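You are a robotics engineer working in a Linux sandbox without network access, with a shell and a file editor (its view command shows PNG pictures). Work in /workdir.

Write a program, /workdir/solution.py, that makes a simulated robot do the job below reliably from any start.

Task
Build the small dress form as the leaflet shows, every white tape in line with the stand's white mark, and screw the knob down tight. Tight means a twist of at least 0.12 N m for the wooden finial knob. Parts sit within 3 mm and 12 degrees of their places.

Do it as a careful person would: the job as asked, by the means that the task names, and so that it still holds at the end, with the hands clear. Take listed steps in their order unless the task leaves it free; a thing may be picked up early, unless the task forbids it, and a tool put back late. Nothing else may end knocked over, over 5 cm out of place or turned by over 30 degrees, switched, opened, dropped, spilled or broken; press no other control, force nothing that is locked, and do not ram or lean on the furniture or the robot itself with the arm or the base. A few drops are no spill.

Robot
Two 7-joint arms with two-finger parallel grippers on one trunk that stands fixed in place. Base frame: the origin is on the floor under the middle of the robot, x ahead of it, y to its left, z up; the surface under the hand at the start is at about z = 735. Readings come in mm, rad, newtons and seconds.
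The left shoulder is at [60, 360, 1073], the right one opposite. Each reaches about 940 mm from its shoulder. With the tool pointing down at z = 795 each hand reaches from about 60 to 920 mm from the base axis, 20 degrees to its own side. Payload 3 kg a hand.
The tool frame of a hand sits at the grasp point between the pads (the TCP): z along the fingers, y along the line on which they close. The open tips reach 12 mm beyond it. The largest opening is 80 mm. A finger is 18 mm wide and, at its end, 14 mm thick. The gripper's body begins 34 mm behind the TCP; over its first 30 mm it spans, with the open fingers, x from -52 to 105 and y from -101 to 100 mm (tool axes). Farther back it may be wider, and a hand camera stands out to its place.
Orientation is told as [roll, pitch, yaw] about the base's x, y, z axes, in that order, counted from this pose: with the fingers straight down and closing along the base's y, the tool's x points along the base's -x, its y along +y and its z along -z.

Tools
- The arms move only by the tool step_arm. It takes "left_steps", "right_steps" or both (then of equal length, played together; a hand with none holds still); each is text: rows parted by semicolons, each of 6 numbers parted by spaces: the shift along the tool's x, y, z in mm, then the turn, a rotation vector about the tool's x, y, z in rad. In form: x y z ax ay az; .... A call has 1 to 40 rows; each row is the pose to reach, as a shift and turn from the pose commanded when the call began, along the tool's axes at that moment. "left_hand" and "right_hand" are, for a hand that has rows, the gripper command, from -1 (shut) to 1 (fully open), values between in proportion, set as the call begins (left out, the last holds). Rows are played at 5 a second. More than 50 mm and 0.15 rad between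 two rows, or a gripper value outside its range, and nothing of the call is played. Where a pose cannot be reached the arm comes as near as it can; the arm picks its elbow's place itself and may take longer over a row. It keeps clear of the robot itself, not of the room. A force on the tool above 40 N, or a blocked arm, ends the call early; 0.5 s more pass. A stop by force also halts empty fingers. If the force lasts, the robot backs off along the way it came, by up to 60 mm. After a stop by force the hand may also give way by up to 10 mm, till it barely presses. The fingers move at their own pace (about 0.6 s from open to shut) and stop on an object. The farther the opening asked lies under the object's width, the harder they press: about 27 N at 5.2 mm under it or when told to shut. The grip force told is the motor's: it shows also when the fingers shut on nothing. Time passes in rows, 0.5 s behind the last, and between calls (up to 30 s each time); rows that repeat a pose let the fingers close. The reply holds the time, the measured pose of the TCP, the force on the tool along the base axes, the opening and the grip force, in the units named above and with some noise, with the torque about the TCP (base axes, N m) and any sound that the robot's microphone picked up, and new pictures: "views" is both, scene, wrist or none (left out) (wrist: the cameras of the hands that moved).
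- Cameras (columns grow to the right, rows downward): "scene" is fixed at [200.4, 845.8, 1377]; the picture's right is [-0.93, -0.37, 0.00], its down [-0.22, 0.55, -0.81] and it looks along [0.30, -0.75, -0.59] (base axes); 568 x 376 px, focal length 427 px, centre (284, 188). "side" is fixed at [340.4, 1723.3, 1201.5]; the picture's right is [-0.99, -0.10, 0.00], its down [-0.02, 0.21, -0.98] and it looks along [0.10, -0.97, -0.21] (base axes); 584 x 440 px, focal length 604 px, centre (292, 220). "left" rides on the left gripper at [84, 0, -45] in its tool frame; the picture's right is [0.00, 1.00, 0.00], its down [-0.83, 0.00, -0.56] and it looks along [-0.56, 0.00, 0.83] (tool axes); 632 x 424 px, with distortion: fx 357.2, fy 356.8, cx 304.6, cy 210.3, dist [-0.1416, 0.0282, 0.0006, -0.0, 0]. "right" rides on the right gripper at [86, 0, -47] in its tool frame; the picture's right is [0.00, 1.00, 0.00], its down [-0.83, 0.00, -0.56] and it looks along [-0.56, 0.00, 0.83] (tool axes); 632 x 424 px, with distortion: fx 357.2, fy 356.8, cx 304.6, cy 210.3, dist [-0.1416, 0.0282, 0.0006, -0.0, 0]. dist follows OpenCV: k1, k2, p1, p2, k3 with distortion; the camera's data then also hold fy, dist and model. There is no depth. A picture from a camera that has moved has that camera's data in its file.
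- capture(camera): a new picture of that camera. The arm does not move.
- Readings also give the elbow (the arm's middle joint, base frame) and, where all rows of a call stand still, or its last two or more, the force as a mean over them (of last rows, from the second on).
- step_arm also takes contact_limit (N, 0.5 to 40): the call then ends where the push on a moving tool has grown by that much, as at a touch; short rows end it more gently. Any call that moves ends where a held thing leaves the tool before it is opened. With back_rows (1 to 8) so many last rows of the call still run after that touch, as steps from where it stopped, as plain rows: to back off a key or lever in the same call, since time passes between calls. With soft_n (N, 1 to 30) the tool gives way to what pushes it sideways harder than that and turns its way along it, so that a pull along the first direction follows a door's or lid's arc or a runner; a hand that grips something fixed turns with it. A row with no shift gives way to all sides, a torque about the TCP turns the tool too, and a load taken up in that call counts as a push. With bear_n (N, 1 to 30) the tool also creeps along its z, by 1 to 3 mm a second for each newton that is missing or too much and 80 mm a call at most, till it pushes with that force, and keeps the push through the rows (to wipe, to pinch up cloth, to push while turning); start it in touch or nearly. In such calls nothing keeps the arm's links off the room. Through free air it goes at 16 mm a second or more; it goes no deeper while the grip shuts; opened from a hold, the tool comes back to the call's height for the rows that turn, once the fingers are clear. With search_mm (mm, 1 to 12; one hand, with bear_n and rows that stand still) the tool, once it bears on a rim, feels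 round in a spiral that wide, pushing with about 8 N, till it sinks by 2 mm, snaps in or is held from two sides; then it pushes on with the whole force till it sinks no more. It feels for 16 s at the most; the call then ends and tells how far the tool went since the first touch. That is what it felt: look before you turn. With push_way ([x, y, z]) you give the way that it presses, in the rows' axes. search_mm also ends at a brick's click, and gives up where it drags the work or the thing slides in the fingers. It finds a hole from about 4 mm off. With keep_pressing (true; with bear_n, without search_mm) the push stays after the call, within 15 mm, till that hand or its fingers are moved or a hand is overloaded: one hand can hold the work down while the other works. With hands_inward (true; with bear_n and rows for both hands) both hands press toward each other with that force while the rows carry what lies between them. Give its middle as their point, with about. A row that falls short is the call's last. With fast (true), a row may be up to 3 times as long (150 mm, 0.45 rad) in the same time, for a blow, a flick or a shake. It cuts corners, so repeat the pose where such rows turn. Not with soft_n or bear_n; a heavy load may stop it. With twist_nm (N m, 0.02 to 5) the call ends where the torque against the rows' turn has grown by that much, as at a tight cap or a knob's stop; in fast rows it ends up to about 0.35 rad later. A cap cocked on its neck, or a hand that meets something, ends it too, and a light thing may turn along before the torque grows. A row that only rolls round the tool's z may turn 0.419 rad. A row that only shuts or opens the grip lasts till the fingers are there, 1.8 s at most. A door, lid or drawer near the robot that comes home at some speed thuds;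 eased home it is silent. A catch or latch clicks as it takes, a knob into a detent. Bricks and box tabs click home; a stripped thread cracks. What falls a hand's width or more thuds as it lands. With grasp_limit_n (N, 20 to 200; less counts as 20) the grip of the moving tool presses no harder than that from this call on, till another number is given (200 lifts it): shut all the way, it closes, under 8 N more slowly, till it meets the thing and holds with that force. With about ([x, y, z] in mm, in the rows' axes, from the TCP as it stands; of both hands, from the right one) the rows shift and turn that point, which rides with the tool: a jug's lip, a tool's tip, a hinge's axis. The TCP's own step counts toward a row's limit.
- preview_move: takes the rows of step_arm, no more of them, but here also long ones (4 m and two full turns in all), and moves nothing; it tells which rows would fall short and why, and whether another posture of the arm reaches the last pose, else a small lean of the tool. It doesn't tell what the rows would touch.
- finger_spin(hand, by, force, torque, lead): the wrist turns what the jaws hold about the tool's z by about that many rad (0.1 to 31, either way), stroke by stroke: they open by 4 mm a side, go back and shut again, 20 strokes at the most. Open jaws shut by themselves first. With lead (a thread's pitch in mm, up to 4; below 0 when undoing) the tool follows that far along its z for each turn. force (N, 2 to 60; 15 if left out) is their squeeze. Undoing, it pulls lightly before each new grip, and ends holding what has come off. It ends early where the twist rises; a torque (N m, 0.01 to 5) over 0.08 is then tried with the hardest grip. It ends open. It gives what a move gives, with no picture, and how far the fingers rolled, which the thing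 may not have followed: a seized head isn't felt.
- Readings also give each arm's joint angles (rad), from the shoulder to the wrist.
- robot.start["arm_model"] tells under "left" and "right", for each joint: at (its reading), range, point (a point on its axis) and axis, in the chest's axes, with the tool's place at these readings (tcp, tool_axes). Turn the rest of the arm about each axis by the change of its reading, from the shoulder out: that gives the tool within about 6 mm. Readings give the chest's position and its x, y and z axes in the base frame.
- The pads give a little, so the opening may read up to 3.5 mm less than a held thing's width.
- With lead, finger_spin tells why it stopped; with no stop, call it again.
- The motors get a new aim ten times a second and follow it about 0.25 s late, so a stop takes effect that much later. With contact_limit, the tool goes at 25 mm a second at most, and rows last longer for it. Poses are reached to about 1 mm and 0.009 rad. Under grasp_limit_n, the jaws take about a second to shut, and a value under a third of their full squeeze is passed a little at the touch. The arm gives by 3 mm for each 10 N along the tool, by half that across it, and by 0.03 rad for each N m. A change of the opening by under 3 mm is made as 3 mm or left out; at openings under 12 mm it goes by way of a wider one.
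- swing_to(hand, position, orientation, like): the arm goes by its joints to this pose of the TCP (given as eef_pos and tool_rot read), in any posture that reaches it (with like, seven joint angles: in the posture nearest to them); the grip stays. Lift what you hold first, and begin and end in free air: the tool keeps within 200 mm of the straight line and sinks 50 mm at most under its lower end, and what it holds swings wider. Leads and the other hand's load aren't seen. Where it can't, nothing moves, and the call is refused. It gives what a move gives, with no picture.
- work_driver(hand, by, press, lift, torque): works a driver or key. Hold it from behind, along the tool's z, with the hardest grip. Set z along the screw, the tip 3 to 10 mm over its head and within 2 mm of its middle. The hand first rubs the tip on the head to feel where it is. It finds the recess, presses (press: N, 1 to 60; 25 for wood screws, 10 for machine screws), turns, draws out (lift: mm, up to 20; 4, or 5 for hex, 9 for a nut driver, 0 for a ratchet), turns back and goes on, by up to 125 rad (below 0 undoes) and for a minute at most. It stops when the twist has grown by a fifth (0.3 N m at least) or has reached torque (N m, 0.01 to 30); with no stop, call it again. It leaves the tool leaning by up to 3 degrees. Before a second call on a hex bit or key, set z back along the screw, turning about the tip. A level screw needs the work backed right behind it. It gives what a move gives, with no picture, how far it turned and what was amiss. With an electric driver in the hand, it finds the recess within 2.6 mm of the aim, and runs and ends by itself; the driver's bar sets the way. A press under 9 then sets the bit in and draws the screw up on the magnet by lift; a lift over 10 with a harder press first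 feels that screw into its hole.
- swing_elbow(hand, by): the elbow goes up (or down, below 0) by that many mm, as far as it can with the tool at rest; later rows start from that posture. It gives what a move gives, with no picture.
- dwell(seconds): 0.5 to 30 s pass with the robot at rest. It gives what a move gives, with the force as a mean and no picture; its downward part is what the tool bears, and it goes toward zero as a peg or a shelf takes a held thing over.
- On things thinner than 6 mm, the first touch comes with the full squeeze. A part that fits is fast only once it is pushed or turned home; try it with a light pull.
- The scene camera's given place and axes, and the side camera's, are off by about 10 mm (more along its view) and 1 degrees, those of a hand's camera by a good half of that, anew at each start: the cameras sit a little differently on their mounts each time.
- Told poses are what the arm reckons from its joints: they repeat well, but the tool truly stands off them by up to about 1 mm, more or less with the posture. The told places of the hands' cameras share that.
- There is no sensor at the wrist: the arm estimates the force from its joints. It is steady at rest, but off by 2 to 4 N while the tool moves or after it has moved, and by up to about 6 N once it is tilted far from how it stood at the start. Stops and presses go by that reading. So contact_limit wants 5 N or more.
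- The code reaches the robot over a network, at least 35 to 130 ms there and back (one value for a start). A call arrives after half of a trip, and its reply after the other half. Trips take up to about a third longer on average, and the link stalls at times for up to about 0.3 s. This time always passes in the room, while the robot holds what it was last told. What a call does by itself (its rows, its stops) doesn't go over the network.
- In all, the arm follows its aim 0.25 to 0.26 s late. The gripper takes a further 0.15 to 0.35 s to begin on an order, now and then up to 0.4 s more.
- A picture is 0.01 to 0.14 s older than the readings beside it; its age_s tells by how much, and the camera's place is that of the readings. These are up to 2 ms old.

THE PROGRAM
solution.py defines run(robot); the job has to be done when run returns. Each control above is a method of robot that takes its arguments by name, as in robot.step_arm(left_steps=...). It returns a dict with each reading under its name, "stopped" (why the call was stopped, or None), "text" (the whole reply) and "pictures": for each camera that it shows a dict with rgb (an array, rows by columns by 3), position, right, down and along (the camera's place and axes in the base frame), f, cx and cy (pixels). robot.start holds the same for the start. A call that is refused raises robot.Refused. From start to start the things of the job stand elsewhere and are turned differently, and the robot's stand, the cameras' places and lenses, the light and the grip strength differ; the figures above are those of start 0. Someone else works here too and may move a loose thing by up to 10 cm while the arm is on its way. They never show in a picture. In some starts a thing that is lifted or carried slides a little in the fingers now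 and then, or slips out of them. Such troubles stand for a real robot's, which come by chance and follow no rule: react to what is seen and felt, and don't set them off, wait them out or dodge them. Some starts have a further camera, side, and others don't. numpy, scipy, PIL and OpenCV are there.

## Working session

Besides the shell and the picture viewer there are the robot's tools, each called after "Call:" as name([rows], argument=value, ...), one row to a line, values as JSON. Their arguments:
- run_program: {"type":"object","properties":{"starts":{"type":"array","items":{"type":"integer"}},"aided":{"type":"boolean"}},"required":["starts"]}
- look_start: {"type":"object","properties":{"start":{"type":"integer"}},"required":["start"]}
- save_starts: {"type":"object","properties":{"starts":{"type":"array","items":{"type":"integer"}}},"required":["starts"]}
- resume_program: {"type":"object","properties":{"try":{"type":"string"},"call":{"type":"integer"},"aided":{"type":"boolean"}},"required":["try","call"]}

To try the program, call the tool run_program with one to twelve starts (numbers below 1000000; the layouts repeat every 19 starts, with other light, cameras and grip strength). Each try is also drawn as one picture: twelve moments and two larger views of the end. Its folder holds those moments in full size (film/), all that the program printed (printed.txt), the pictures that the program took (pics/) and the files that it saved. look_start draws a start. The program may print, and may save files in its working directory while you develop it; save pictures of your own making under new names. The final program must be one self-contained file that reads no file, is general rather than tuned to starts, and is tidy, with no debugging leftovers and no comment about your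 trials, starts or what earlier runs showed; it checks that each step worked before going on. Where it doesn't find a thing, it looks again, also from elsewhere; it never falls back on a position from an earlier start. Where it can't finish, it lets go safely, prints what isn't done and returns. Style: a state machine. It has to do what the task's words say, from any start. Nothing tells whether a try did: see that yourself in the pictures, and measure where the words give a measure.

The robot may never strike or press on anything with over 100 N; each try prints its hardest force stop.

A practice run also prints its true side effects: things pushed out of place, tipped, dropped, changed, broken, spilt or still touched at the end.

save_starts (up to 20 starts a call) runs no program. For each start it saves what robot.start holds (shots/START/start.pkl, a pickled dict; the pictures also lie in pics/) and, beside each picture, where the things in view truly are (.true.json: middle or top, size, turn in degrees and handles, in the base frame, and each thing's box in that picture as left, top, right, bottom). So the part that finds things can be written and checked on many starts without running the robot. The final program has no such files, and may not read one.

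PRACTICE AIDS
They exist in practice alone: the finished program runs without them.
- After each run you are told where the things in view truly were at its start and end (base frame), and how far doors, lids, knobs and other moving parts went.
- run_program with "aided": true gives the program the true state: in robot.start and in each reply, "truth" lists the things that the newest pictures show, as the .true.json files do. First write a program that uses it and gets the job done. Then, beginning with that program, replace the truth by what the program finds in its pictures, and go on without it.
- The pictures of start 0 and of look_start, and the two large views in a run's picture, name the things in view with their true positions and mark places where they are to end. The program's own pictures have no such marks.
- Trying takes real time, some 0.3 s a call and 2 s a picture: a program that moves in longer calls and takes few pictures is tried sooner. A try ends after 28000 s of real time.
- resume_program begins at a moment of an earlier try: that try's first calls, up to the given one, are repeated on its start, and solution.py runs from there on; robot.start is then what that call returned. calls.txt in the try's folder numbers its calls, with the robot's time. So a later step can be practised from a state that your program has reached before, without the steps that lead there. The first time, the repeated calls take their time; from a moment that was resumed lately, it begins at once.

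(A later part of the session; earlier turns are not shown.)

View /workdir/tmp/m_scene_0.png

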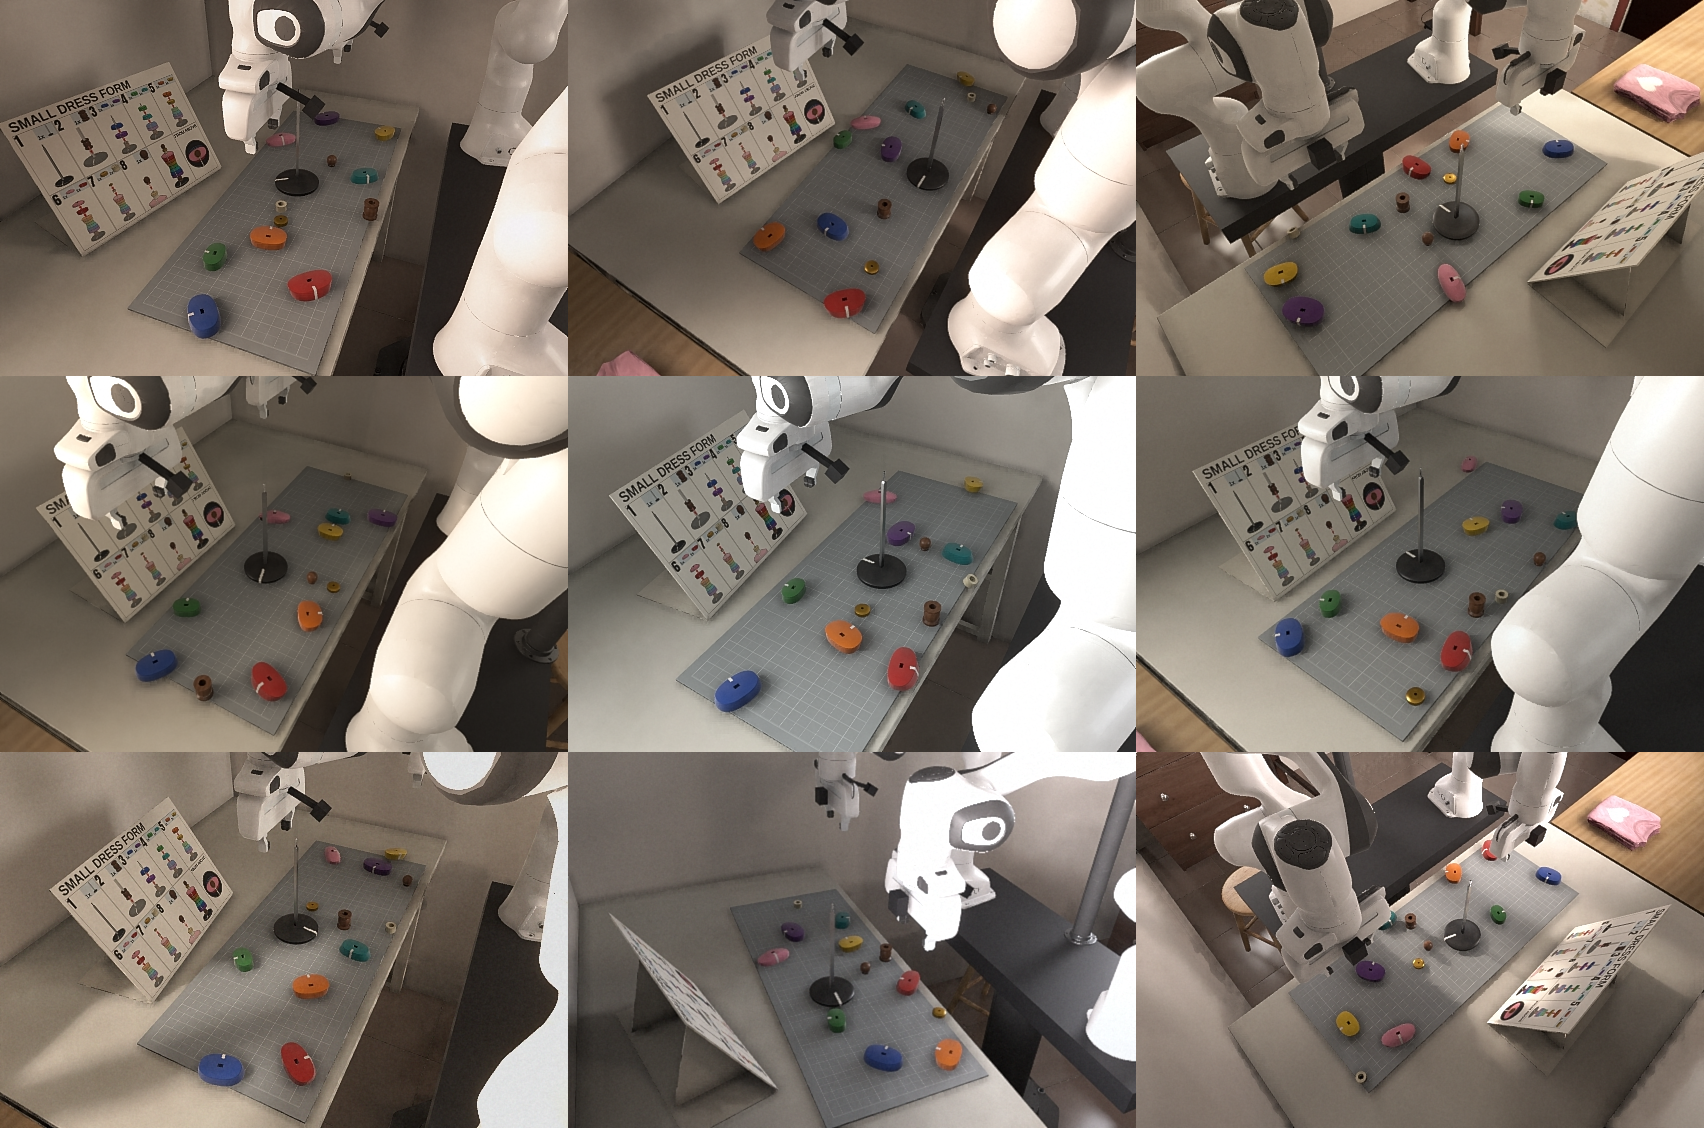

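View /workdir/tmp/m_scene_9.png

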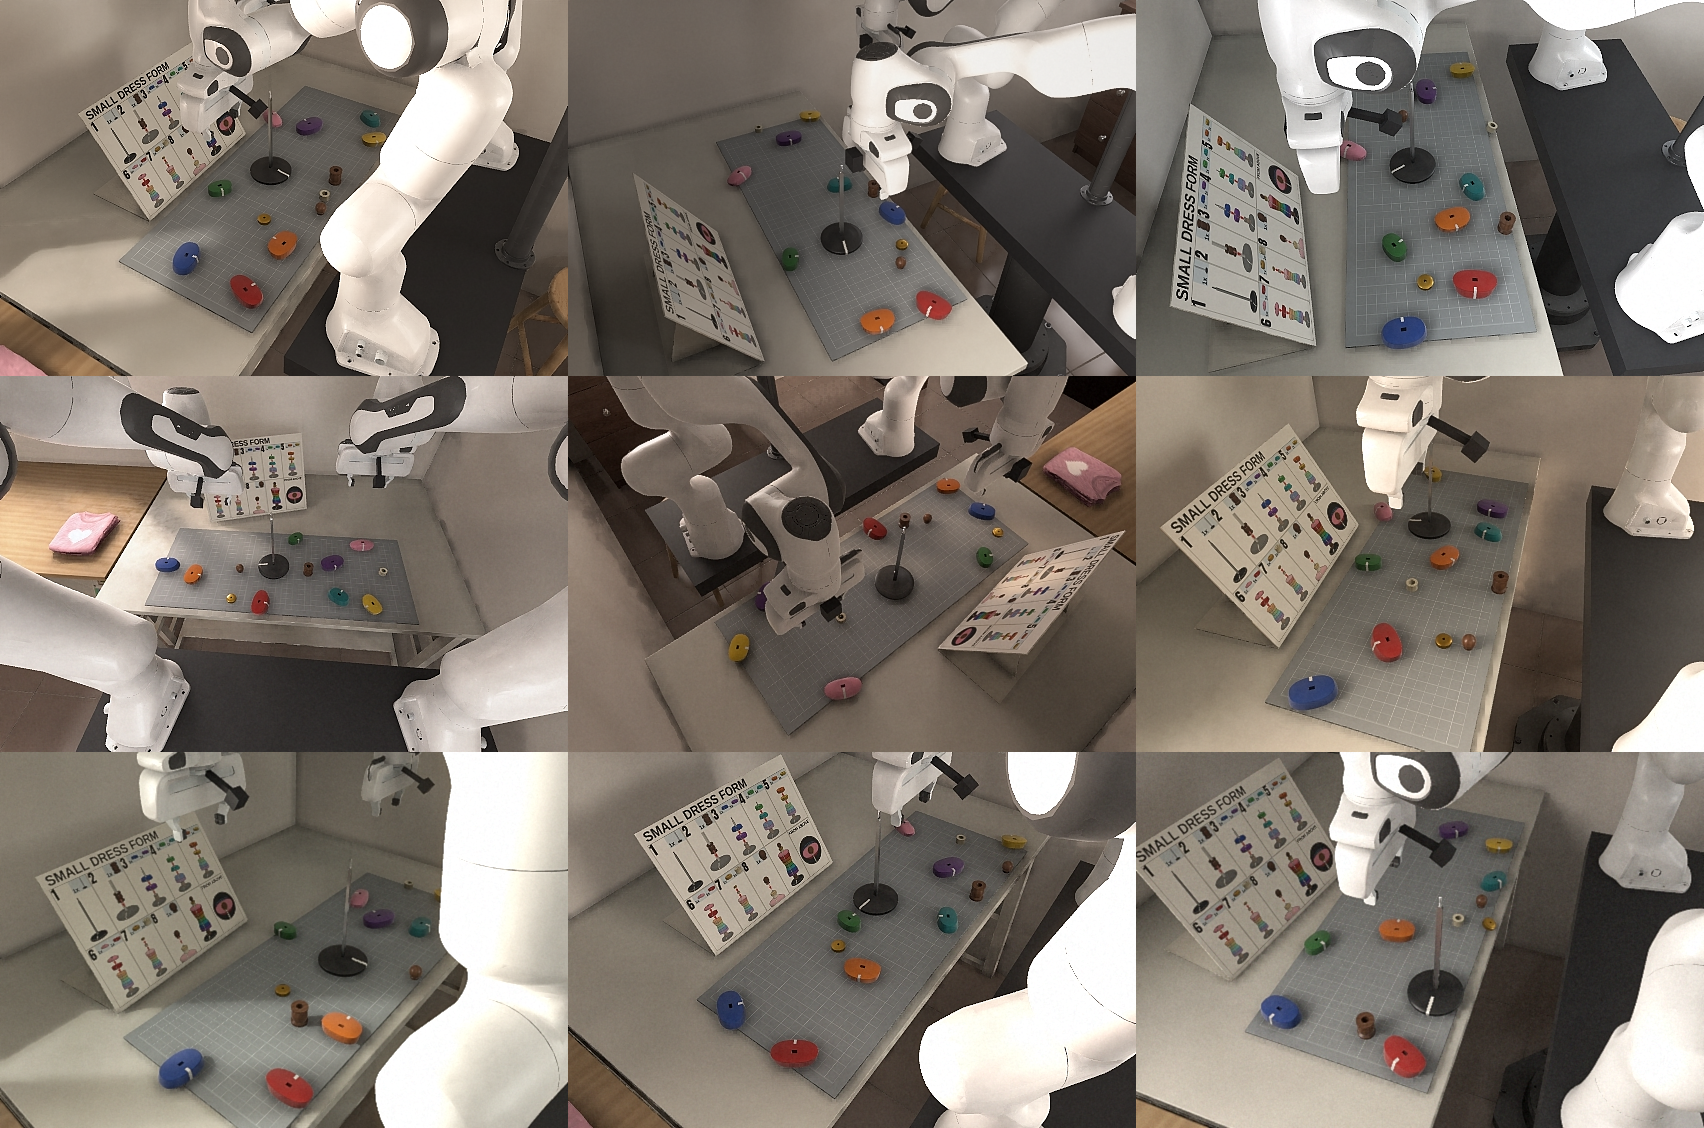

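```bash
cd /workdir; cat > lib0.py <<'EOF'
import numpy as np, cv2, pickle
from scipy.spatial.transform import Rotation as Rot
R0=np.diag([-1.,1.,-1.])
def rot_of(rpy): return Rot.from_euler('xyz',rpy).as_matrix()@R0
class B:
    def __init__(s,robot):
        s.r=robot; s.last=dict(robot.start); s.n=0
    def upd(s,rep):
        s.last.update(rep); return rep
    def pose(s,h): return np.array(s.last[h+'_eef_pos'],float), rot_of(s.last[h+'_tool_rot'])
    def rows(s,h,p,R,step=45,astep=0.14):
        p0,Rc=s.pose(h)
        d=Rc.T@(np.array(p,float)-p0); w=Rot.from_matrix(Rc.T@R).as_rotvec()
        n=int(max(1,np.ceil(np.linalg.norm(d)/step),np.ceil(np.linalg.norm(w)/astep)))
        return [np.r_[d,w]*(i+1)/n for i in range(n)]
    def txt(s,rows): return '; '.join(' '.join('%.4f'%v for v in r) for r in rows)
    def go(s,h,p,R,step=45,hold=0,**kw):
        rows=s.rows(h,p,R,step); rows+= [rows[-1]]*hold
        rep=s.upd(s.r.step_arm(**{h+'_steps':s.txt(rows)},**kw))
        q,Rq=s.pose(h)
        print('go',h,np.round(p,1),'err',np.round(q-p,2),np.round(Rot.from_matrix(Rq@R.T).as_rotvec(),4),'F',rep[h+'_wrist_force'],'w',rep[h+'_width'],'stop',rep['stopped'],'t',rep['time'])
        return rep
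    def shot(s,c,name):
        rep=s.upd(s.r.capture(camera=c))
        p=rep['pictures'][c]
        pickle.dump({k:v for k,v in rep.items()},open(name+'.pkl','wb'))
        cv2.imwrite(name+'.png',p['rgb'][:,:,::-1])
        return p
EOF
cat lib0.py > solution.py; cat >> solution.py <<'EOF'
def run(robot):
    b=B(robot)
    print(robot.start.keys())
    # leaflet views
    yaw=np.radians(-15)
    R=rot_of([0,-0.5,yaw])
    L=np.array([870-30,186+8,868.])
    along=R@np.array([-0.56,0,0.83]); side=R@np.array([0,1.,0])
    def camto(h,c,R,**k): b.go(h,c-R@np.array([84,0,-45.]),R,**k)
    camto('left',L-along*330,R); b.shot('left','leaf_all')
    for i,(o,u) in enumerate([(120,60),(0,60),(-120,60),(-120,-50),(0,-50),(120,-50)]):
        up=R@np.array([-0.83,0,-0.56])
        camto('left',L-along*215+side*o+up*u,R); b.shot('left','leaf_%d'%i)
    b.go('left',[560,250,1050],rot_of([0,0,0]))
    rep=b.r.capture(camera='left'); print(rep['text'])
    R=rot_of([0,0,0])
    b.go('left',[487,231,860],R); b.shot('left','orange')
    b.go('left',[495,160,830],R); b.shot('left','cap')
    b.go('left',[495,200,1060],R); 
    b.go('left',[506,8,1060],R); b.shot('left','rod')
    b.go('left',[506,8,1020],R); b.shot('left','rod2')
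    b.go('left',[506,8,1060],R);
    b.go('left',[480,260,1060],R);
    b.go('right',[449,-170,850],R); b.shot('right','knob')
    b.go('right',[626,-179,860],R); b.shot('right','pink')
EOF
```

```text
(no output)
```

Call:
run_program(starts=[0], aided=true)

```text
start 0: the program ran to its end; ended at 24 s after 31 calls; force stops 0; side effects: none; picture: runs/002_start0/film.png
truly, at the start (base frame, mm): iron dress form stand middle [506.0, 8.0, 869.0], turned 112.0 degrees; turned column middle [304.0, 66.0, 761.0], turned 7.0 degrees; purple felt slice middle [539.0, -356.0, 751.0], turned 49.0 degrees; blue felt slice middle [514.0, 455.0, 751.0], turned 132.0 degrees; teal felt slice middle [352.0, -81.0, 751.0], turned -143.0 degrees; green felt slice middle [566.0, 321.0, 751.0], turned 99.0 degrees; yellow felt slice middle [349.0, -325.0, 751.0], turned 66.0 degrees; orange felt slice middle [487.0, 231.0, 751.0], turned 9.0 degrees; red felt slice middle [361.0, 323.0, 751.0], turned -137.0 degrees; pink felt slice middle [626.0, -179.0, 752.0], turned -137.0 degrees; cream felt neck middle [504.0, 118.0, 749.0], turned -4.0 degrees; brass neck cap middle [487.0, 162.0, 746.0], turned -101.0 degrees; wooden finial knob middle [449.0, -110.0, 756.0], turned -5.0 degrees; dress form project board middle [482.0, 45.0, 738.0], turned -89.0 degrees; dress form leaflet middle [870.0, 186.0, 868.0], turned -105.0 degrees
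truly, at the end (base frame, mm): iron dress form stand middle [506.0, 8.0, 869.0], turned 112.0 degrees; turned column middle [304.0, 66.0, 761.0], turned 7.0 degrees; purple felt slice middle [539.0, -356.0, 751.0], turned 49.0 degrees; blue felt slice middle [514.0, 455.0, 751.0], turned 132.0 degrees; teal felt slice middle [352.0, -81.0, 751.0], turned -143.0 degrees; green felt slice middle [566.0, 321.0, 751.0], turned 99.0 degrees; yellow felt slice middle [349.0, -325.0, 751.0], turned 66.0 degrees; orange felt slice middle [487.0, 231.0, 751.0], turned 9.0 degrees; red felt slice middle [361.0, 323.0, 751.0], turned -137.0 degrees; pink felt slice middle [626.0, -179.0, 752.0], turned -137.0 degrees; cream felt neck middle [504.0, 118.0, 749.0], turned -4.0 degrees; brass neck cap middle [487.0, 162.0, 746.0], turned -101.0 degrees; wooden finial knob middle [449.0, -110.0, 756.0], turned -5.0 degrees; dress form project board middle [482.0, 45.0, 738.0], turned -89.0 degrees; dress form leaflet middle [870.0, 186.0, 868.0], turned -105.0 degrees
dict_keys(['stopped', 'text', 'time', 'left_eef_pos', 'left_tool_rot', 'left_wrist_force', 'left_wrist_torque', 'left_width', 'left_gripper_force', 'left_joint angles', 'left_elbow', 'right_eef_pos', 'right_tool_rot', 'right_wrist_force', 'right_wrist_torque', 'right_width', 'right_gripper_force', 'right_joint angles', 'right_elbow', 'chest position', 'chest axes', 'truth', 'pictures', 'arm_model'])
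go left [ 648.6  245.3 1020.6] err [-0.05 -0.3  -0.05] [0.0044 0.003  0.0017] F [-1.1, 0.7, 0.8] w 80.2 stop None t 1.6
go left [ 805.1  327.6 1021. ] err [-0.06  0.3  -0.32] [-0.0042 -0.002  -0.0001] F [0.6, 1.5, 2.4] w 80.2 stop None t 3.2
go left [ 774.   211.7 1021. ] err [-0.1   0.62  0.68] [-0.0015 -0.0058  0.0048] F [0.6, 1.6, 1.8] w 80.2 stop None t 4.5
go left [ 742.9   95.8 1021. ] err [-0.54 -0.37 -0.92] [ 0.0048  0.0008 -0.0028] F [0.2, 0.7, 2.8] w 80.2 stop None t 5.7
go left [694.1 108.9 923.2] err [-1.07 -0.77  1.51] [-0.0035  0.004  -0.0046] F [1.5, -1.0, 2.9] w 80.2 stop None t 7.0
go left [725.1 224.8 923.2] err [ 0.17 -0.78 -0.59] [ 0.0003  0.001  -0.0032] F [2.5, -0.7, 1.5] w 80.2 stop None t 8.3
go left [756.2 340.7 923.2] err [0.51 0.21 0.71] [ 0.0003  0.001  -0.0032] F [0.6, 0.9, 2.6] w 80.2 stop None t 9.5
go left [ 560  250 1050] err [-0.6 -0.6 -0.8] [ 0.    -0.005  0.009] F [1.0, 0.4, 0.6] w 80.2 stop None t 11.5
taken
go left [487 231 860] err [-0.3  0.4  0.6] [ 0.    -0.004  0.   ] F [1.6, 1.1, 2.7] w 80.2 stop None t 13.2
go left [495 160 830] err [-0.1 -0.5 -0.4] [ 0.005  0.01  -0.005] F [0.2, 0.5, 1.3] w 80.2 stop None t 14.3
go left [ 495  200 1060] err [-0.7  1.7  0. ] [-0.007 -0.006  0.004] F [1.0, 0.7, 2.2] w 80.2 stop None t 16.1
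go left [ 506    8 1060] err [-1.1 -0.7  0.1] [0.007 0.002 0.002] F [-0.3, 1.3, 1.0] w 80.2 stop None t 17.7
go left [ 506    8 1020] err [ 0.5 -0.1 -0.3] [-0.004 -0.003 -0.   ] F [1.0, -1.0, 3.8] w 80.2 stop None t 18.6
go left [ 506    8 1060] err [ 0.1  0.1 -0.6] [-0.003  0.002  0.   ] F [0.8, 1.4, 1.3] w 80.2 stop None t 19.4
go left [ 480  260 1060] err [1.  1.  0.5] [-0.002  0.005 -0.004] F [0.9, -0.5, 0.1] w 80.2 stop None t 21.4
go right [ 449 -170  850] err [ 0.1 -0.3  0.2] [-0.003  0.002  0.002] F [-2.0, -0.8, 0.9] w 80.2 stop None t 22.7
go right [ 626 -179  860] err [ 0.6 -1.4  0.9] [ 0.     0.002 -0.005] F [-2.1, -2.3, 0.5] w 80.2 stop None t 24.2
```

```bash
cd /workdir; ls -R runs/002_start0 | head -100; cat runs/002_start0/calls.txt | head -5
```

```text
runs/002_start0:
calls.txt
cap.pkl
cap.png
film
film.png
knob.pkl
knob.png
leaf_0.pkl
leaf_0.png
leaf_1.pkl
leaf_1.png
leaf_2.pkl
leaf_2.png
leaf_3.pkl
leaf_3.png
leaf_4.pkl
leaf_4.png
leaf_5.pkl
leaf_5.png
leaf_all.pkl
leaf_all.png
orange.pkl
orange.png
pics
pink.pkl
pink.png
printed.txt
rod.pkl
rod.png
rod2.pkl
rod2.png
solution.py

runs/002_start0/film:
00_0s.png
01_0s.png
02_6s.png
03_6s.png
04_12s.png
05_12s.png
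06_18s.png
07_18s.png
08_23s.png
09_23s.png
10_24s.png
11_24s.png

runs/002_start0/pics:
000_left.json
000_left.png
000_right.json
000_right.png
000_scene.json
000_scene.png
000_side.json
000_side.png
002_left.json
002_left.png
004_left.json
004_left.png
006_left.json
006_left.png
009_left.json
009_left.png
011_left.json
011_left.png
013_left.json
013_left.png
015_left.json
015_left.png
018_left.json
018_left.png
020_left.json
020_left.png
022_left.json
022_left.png
026_left.json
026_left.png
028_left.json
028_left.png
033_right.json
033_right.png
035_right.json
035_right.png
1 1.6 s step_arm
2 1.6 s capture
3 3.2 s step_arm
4 3.3 s capture
5 4.5 s step_arm
```

```bash
cd /workdir; cat > mont.py <<'EOF'
import sys,cv2,numpy as np
def mont(files,out,cols=3,scale=1,rot=False,crop=None):
    ims=[]
    for f in files:
        im=cv2.imread(f) if isinstance(f,str) else f
        if crop: im=im[crop[1]:crop[3],crop[0]:crop[2]]
        if rot: im=im[::-1,::-1]
        im=cv2.resize(im,None,fx=scale,fy=scale,interpolation=cv2.INTER_CUBIC if scale>1 else cv2.INTER_AREA)
        ims.append(im)
    H=max(i.shape[0] for i in ims);W=max(i.shape[1] for i in ims)
    rows=(len(ims)+cols-1)//cols
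    M=np.zeros((rows*H,cols*W,3),np.uint8)
    for k,i in enumerate(ims): M[k//cols*H:k//cols*H+i.shape[0],k%cols*W:k%cols*W+i.shape[1]]=i
    cv2.imwrite(out,M)
EOF
python3 -c "
from mont import *
d='runs/002_start0/'
mont([d+'leaf_all.png'],'tmp/a.png',1,2.5,True)
mont([d+'leaf_%d.png'%i for i in (0,1,2,5,4,3)],'tmp/b.png',3,1,True)
mont([d+n+'.png' for n in ('orange','cap','rod','rod2','knob','pink')],'tmp/c.png',3,1,False)
"
```

```text
(no output)
```

View /workdir/tmp/a.png

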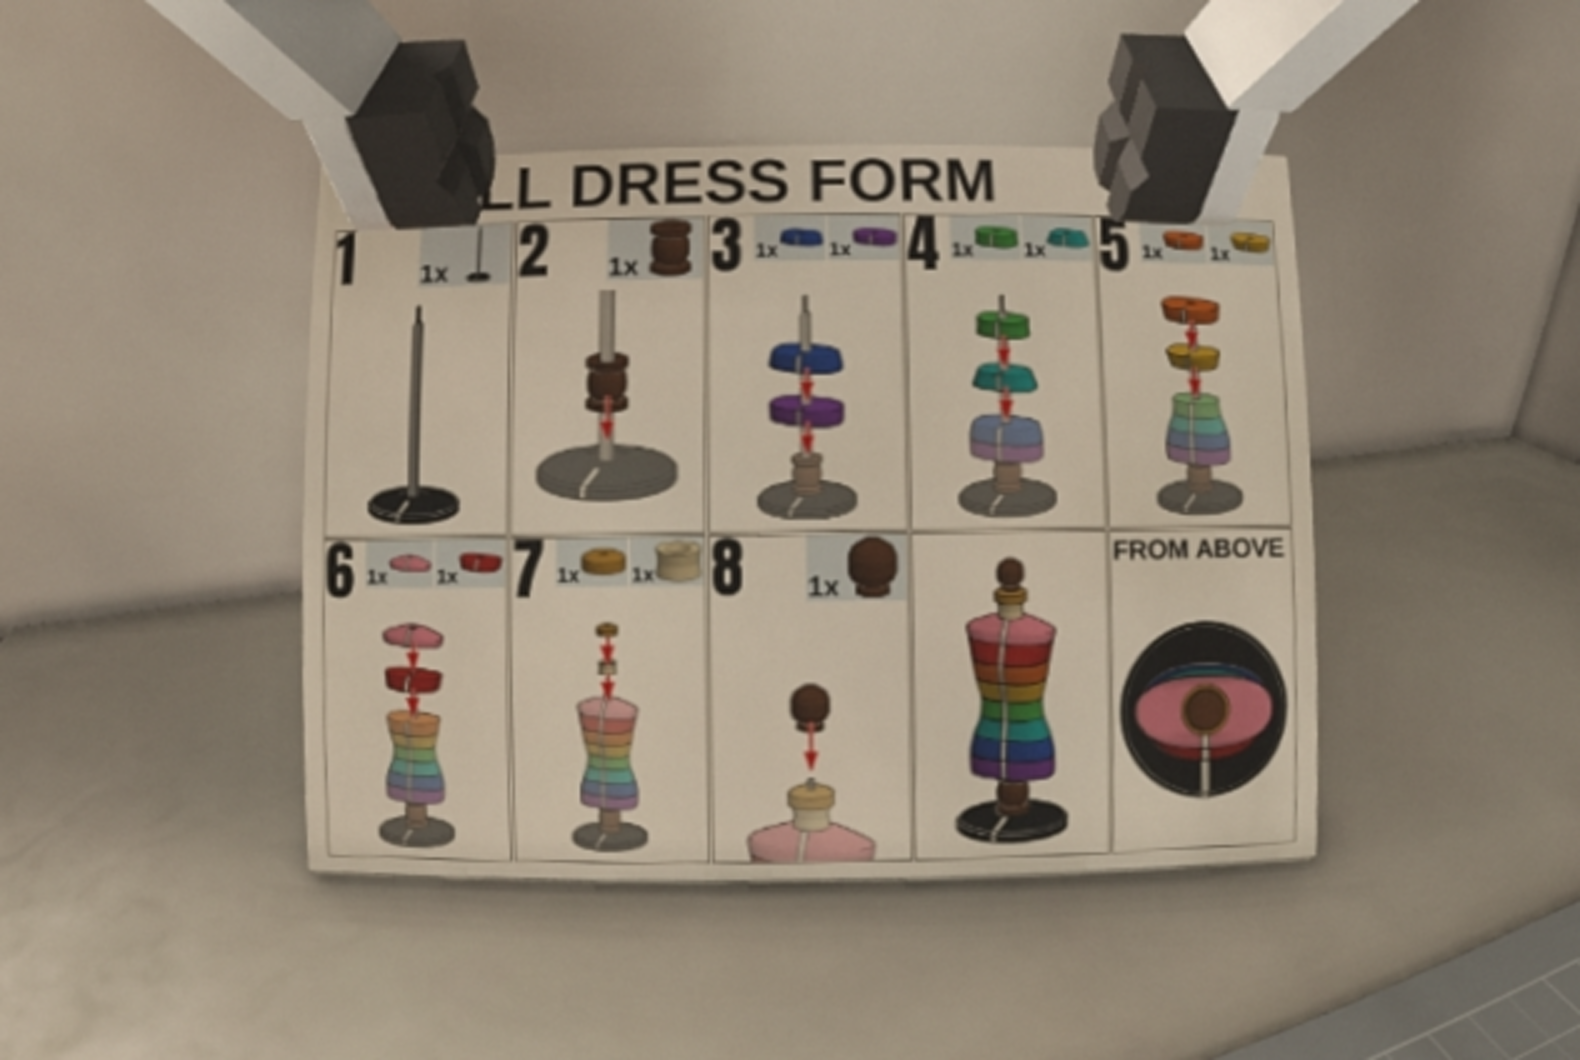

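View /workdir/tmp/b.png

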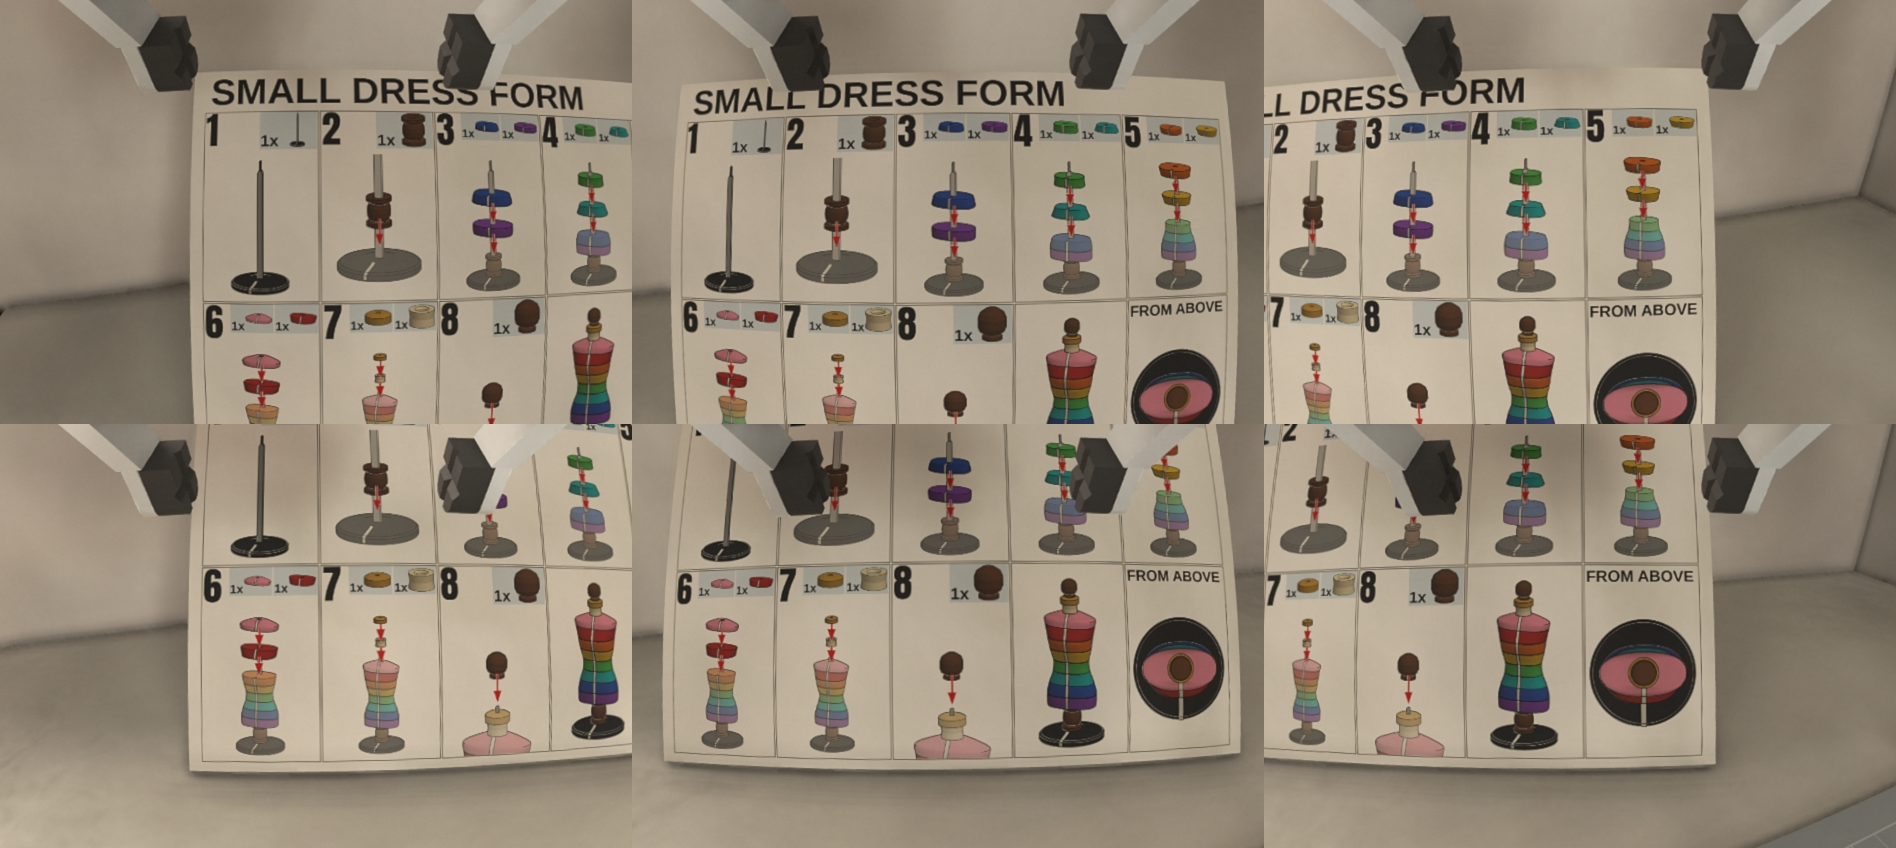

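View /workdir/tmp/c.png

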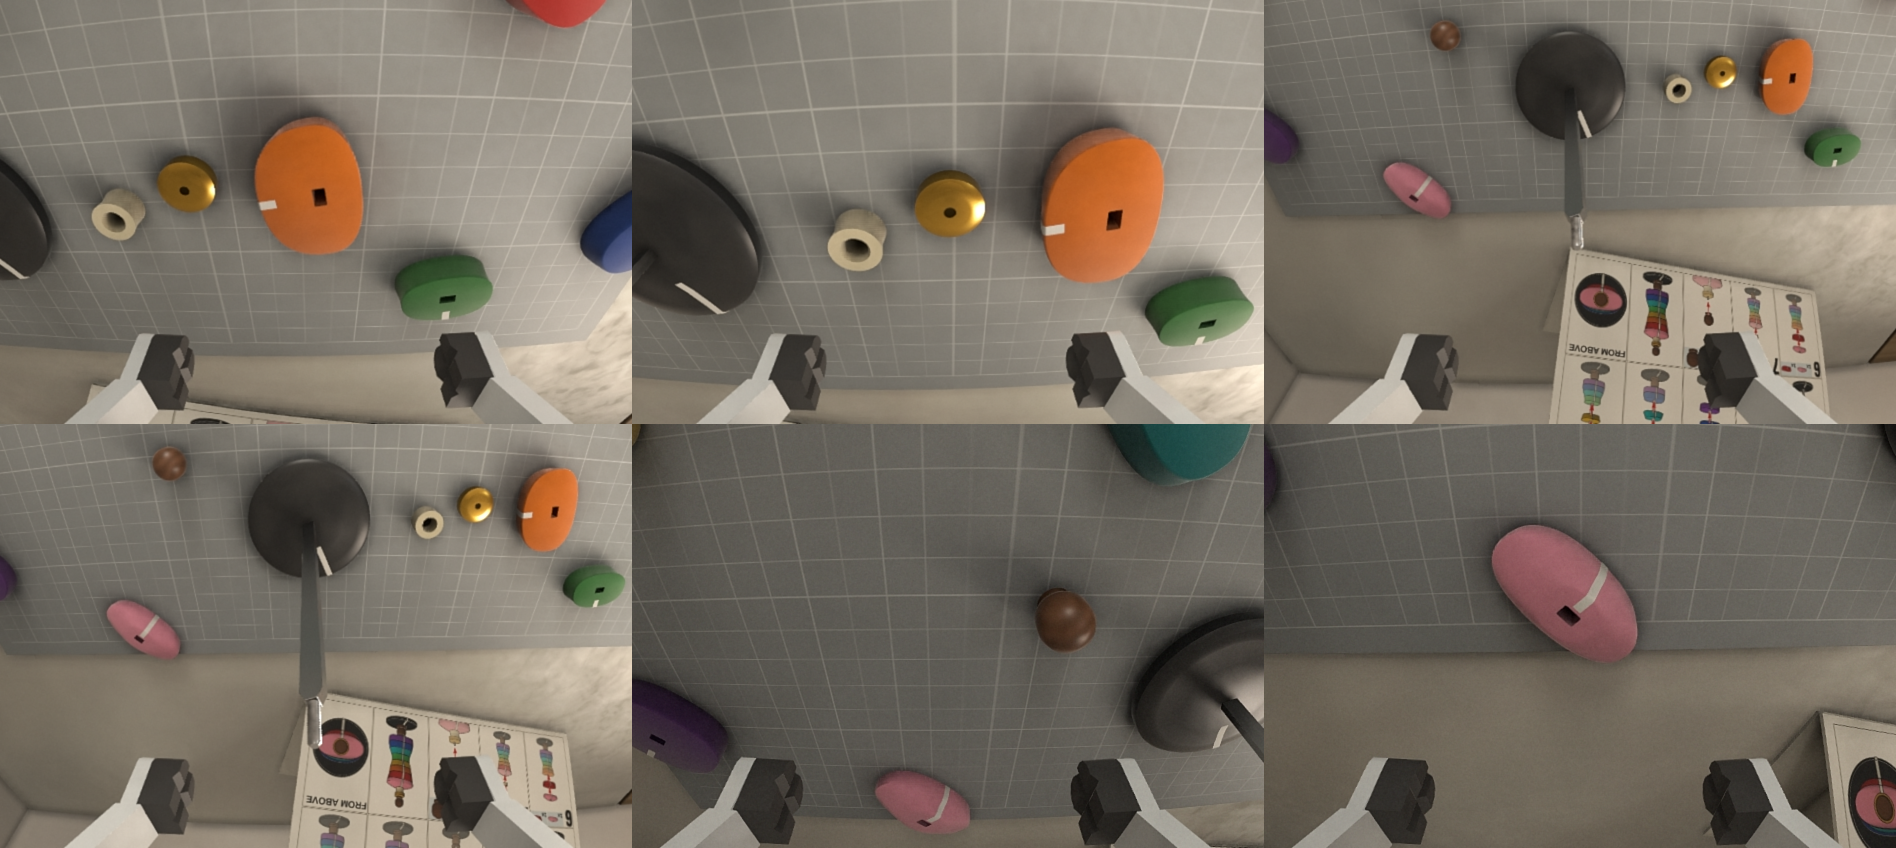

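```bash
cd /workdir; cat lib0.py > solution.py; cat >> solution.py <<'EOF'
def run(robot):
    b=B(robot)
    def tr(rep,names):
        for t in rep.get('truth',[]) if isinstance(rep.get('truth'),list) else rep['truth']['things']:
            if any(n in t['name'] for n in names): print('   TRUTH',t)
    tr(robot.start,['stand'])
    b.go('right',[474,-350,1060],rot_of([0,0,0]))
    h='left'
    b.go(h,[490,235,1060],rot_of([0,0,0]))
    for i,yaw in enumerate([22,-23,-68,-113]):
        R=rot_of([0,0,np.radians(yaw)])
        b.go(h,np.array([506,8,1015])+R@np.array([-30,0,0]),R,hold=1); b.shot(h,'rod_%d'%i)
    R=rot_of([0,0,0])
    b.go(h,[480,100,1060],R)
    b.go(h,[304,66,1000],R)
    b.go(h,[334,66,830],R,hold=1); b.shot(h,'col0')
    b.go(h,[304,66,830],R,hold=1); b.shot(h,'col1')
    b.go(h,[304,66,772],R,hold=1); b.shot(h,'col2')
    b.go(h,[304,66,772],R,hold=4,left_hand=-1,grasp_limit_n=20); b.shot(h,'col3')
    print(b.last['text'])
    b.go(h,[304,66,1050],R,hold=1); b.shot(h,'col4')
    b.go(h,[506,8,1050],R,hold=1); b.shot(h,'col5')
    b.go(h,[506,8,1035],R,hold=1); b.shot(h,'col6')
    b.go(h,[506,8,985],R,step=5,contact_limit=6); b.shot(h,'col7')
    print(b.last['text'])
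    p,_=b.pose(h)
    rep=b.go(h,p,R,hold=6,left_hand=0.5); b.shot(h,'col8')
    print(rep['text'])
    b.go(h,[506,8,1060],R); b.shot(h,'col9'); tr(b.last,['stand','column'])
EOF
```

```text
(no output)
```

Call:
run_program(starts=[0], aided=true)

```text
start 0: the program ran to its end; ended at 32 s after 32 calls; force stops 0; side effects: none; picture: runs/003_start0/film.png
truly, at the start (base frame, mm): iron dress form stand middle [506.0, 8.0, 869.0], turned 112.0 degrees; turned column middle [304.0, 66.0, 761.0], turned 7.0 degrees; purple felt slice middle [539.0, -356.0, 751.0], turned 49.0 degrees; blue felt slice middle [514.0, 455.0, 751.0], turned 132.0 degrees; teal felt slice middle [352.0, -81.0, 751.0], turned -143.0 degrees; green felt slice middle [566.0, 321.0, 751.0], turned 99.0 degrees; yellow felt slice middle [349.0, -325.0, 751.0], turned 66.0 degrees; orange felt slice middle [487.0, 231.0, 751.0], turned 9.0 degrees; red felt slice middle [361.0, 323.0, 751.0], turned -137.0 degrees; pink felt slice middle [626.0, -179.0, 752.0], turned -137.0 degrees; cream felt neck middle [504.0, 118.0, 749.0], turned -4.0 degrees; brass neck cap middle [487.0, 162.0, 746.0], turned -101.0 degrees; wooden finial knob middle [449.0, -110.0, 756.0], turned -5.0 degrees; dress form project board middle [482.0, 45.0, 738.0], turned -89.0 degrees; dress form leaflet middle [870.0, 186.0, 868.0], turned -105.0 degrees
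truly, at the end (base frame, mm): iron dress form stand middle [506.0, 8.0, 869.0], turned 112.0 degrees; turned column middle [506.0, 8.0, 779.0], turned 6.0 degrees; purple felt slice middle [539.0, -356.0, 751.0], turned 49.0 degrees; blue felt slice middle [514.0, 455.0, 751.0], turned 132.0 degrees; teal felt slice middle [352.0, -81.0, 751.0], turned -143.0 degrees; green felt slice middle [566.0, 321.0, 751.0], turned 99.0 degrees; yellow felt slice middle [349.0, -325.0, 751.0], turned 66.0 degrees; orange felt slice middle [487.0, 231.0, 751.0], turned 9.0 degrees; red felt slice middle [361.0, 323.0, 751.0], turned -137.0 degrees; pink felt slice middle [626.0, -179.0, 752.0], turned -137.0 degrees; cream felt neck middle [504.0, 118.0, 749.0], turned -4.0 degrees; brass neck cap middle [487.0, 162.0, 746.0], turned -101.0 degrees; wooden finial knob middle [449.0, -110.0, 756.0], turned -5.0 degrees; dress form project board middle [482.0, 45.0, 738.0], turned -89.0 degrees
e t 10.3
go left [ 480  100 1060] err [0.  0.1 0.3] [-0.002 -0.     0.003] F [1.5, -0.9, 0.7] w 80.2 stop None t 13.9
go left [ 304   66 1000] err [-0.4  1.  -0.2] [ 0.    -0.002  0.   ] F [0.7, 0.1, 2.8] w 80.2 stop None t 15.5
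go left [334  66 830] err [-0.7  0.1  0.4] [ 0.002  0.002 -0.009] F [1.2, -0.4, 1.4] w 80.2 stop None t 17.1
go left [304  66 830] err [ 0.  -0.4  0.1] [0.002 0.002 0.002] F [1.8, 1.1, 1.2] w 80.2 stop None t 18.1
go left [304  66 772] err [ 0.3  0.  -0.8] [-0.004 -0.002 -0.   ] F [-0.4, -0.1, 2.9] w 80.2 stop None t 19.4
go left [304  66 772] err [ 0.  -0.1  0.5] [0.004 0.002 0.001] F [0.1, -0.9, 1.7] w 38.0 stop None t 21.1
taken
go left [ 304   66 1050] err [-0.8  1.2 -0.2] [0.002 0.    0.   ] F [0.5, -0.3, 1.1] w 33.4 stop None t 23.4
go left [ 506    8 1050] err [ 1.3  0.6 -0.4] [-0.005  0.002  0.002] F [1.4, 1.5, -0.3] w 33.4 stop None t 25.2
go left [ 506    8 1035] err [-1.2 -0.7  0.6] [ 0.    -0.005  0.002] F [1.3, 0.7, 2.4] w 33.4 stop None t 26.3
go left [506   8 985] err [-0.4  0.3  0.4] [-0.002  0.005  0.002] F [0.3, 0.1, 1.8] w 33.4 stop None t 29.2
taken
go left [505.6   8.3 985.4] err [-0.1  0.   0.1] [ 0.002 -0.003 -0.007] F [0.7, 1.3, 2.0] w 59.7 stop None t 31.2
time: 31.2
left_eef_pos: [505.5, 8.3, 985.5]
left_tool_rot: [0.002, -0.003, -0.007]
left_wrist_force: [0.7, 1.3, 2.0]
left_mean force: [0.72, 1.28, 2.0]
left_wrist_torque: [-0.08, 0.17, 0.07]
left_width: 59.7
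left_gripper_force: 0.1
left_joint angles: [0.028, 0.195, 0.661, 2.101, -0.159, 0.89, 0.771]
left_elbow: [184.0, 305.8, 1370.0]
right_eef_pos: [473.6, -350.4, 1060.1]
right_tool_rot: [0.0, 0.002, 0.002]
right_wrist_force: [-3.9, -1.2, -0.5]
right_mean force: [-3.93, -1.15, -0.41]
right_wrist_torque: [-0.07, -0.51, 0.02]
right_width: 80.2
right_gripper_force: 0.0
right_joint angles: [0.047, -0.393, -0.023, 2.512, -0.01, 1.025, 0.031]
right_elbow: [14.8, -364.3, 1396.1]
left joints allow a turn about the tool's z of: [4.887, -1.222]
chest position: [0.0, 0.1, 1072.8]
chest axes: [[1.0, 0.0, 0.0], [0.0, 1.0, 0.0], [0.0, 0.0, 1.0]]
heard: thud
go left [ 506    8 1060] err [ 0.5  0.1 -0.2] [ 0.    -0.002  0.002] F [0.6, 0.5, 1.3] w 59.7 stop None t 32.3
   TRUTH {'name': 'iron dress form stand', 'centre': [506.0, 8.0, 869.0], 'size': [112.0, 112.0, 256.0], 'yaw': 112.0, 'tilt': 0, 'foot_top_z': [741.0, 997.0]}
   TRUTH {'name': 'turned column', 'centre': [506.0, 8.0, 779.0], 'size': [34.0, 34.0, 40.0], 'yaw': 6.0, 'tilt': 0, 'foot_top_z': [759.0, 799.0]}
```

```bash
cd /workdir; cat runs/003_start0/printed.txt | head -12; python3 -c "
from mont import *
d='runs/003_start0/'
mont([d+'rod_%d.png'%i for i in range(4)],'tmp/a.png',4,3,True,crop=(230,60,390,360))
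mont([d+'col%d.png'%i for i in (0,1,2,3,4,6,7,8,9)],'tmp/b.png',3,0.8)
"
```

```text
   TRUTH {'name': 'iron dress form stand', 'centre': [506.0, 8.0, 869.0], 'size': [112.0, 112.0, 256.0], 'yaw': 112.0, 'tilt': 0, 'foot_top_z': [741.0, 997.0]}
go right [ 474 -350 1060] err [-0.2 -0.5  0.2] [0.002 0.    0.002] F [-1.9, 2.4, -1.5] w 80.2 stop None t 1.2
go left [ 490  235 1060] err [ 0.   0.2 -0.2] [0.    0.    0.002] F [1.5, -0.6, 2.0] w 80.2 stop None t 2.1
go left [ 533.8   19.2 1015. ] err [-0.72 -0.54  0.  ] [-0.0026  0.0011  0.    ] F [1.7, -0.1, 1.4] w 80.2 stop None t 4.1
go left [ 533.6   -3.7 1015. ] err [0.38 0.12 0.1 ] [ 0.0016 -0.0039 -0.0036] F [0.4, 0.6, 3.2] w 80.2 stop None t 6.1
go left [ 517.2  -19.8 1015. ] err [-0.14  0.82  0.3 ] [ 0.0011  0.0026 -0.0022] F [0.6, -1.0, 1.9] w 80.2 stop None t 8.2
go left [ 494.3  -19.6 1015. ] err [ 0.42 -0.88 -0.4 ] [ 0.0011 -0.0026  0.0052] F [1.7, 1.5, 0.5] w 80.2 stop None t 10.3
go left [ 480  100 1060] err [0.  0.1 0.3] [-0.002 -0.     0.003] F [1.5, -0.9, 0.7] w 80.2 stop None t 13.9
go left [ 304   66 1000] err [-0.4  1.  -0.2] [ 0.    -0.002  0.   ] F [0.7, 0.1, 2.8] w 80.2 stop None t 15.5
go left [334  66 830] err [-0.7  0.1  0.4] [ 0.002  0.002 -0.009] F [1.2, -0.4, 1.4] w 80.2 stop None t 17.1
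go left [304  66 830] err [ 0.  -0.4  0.1] [0.002 0.002 0.002] F [1.8, 1.1, 1.2] w 80.2 stop None t 18.1
go left [304  66 772] err [ 0.3  0.  -0.8] [-0.004 -0.002 -0.   ] F [-0.4, -0.1, 2.9] w 80.2 stop None t 19.4
```

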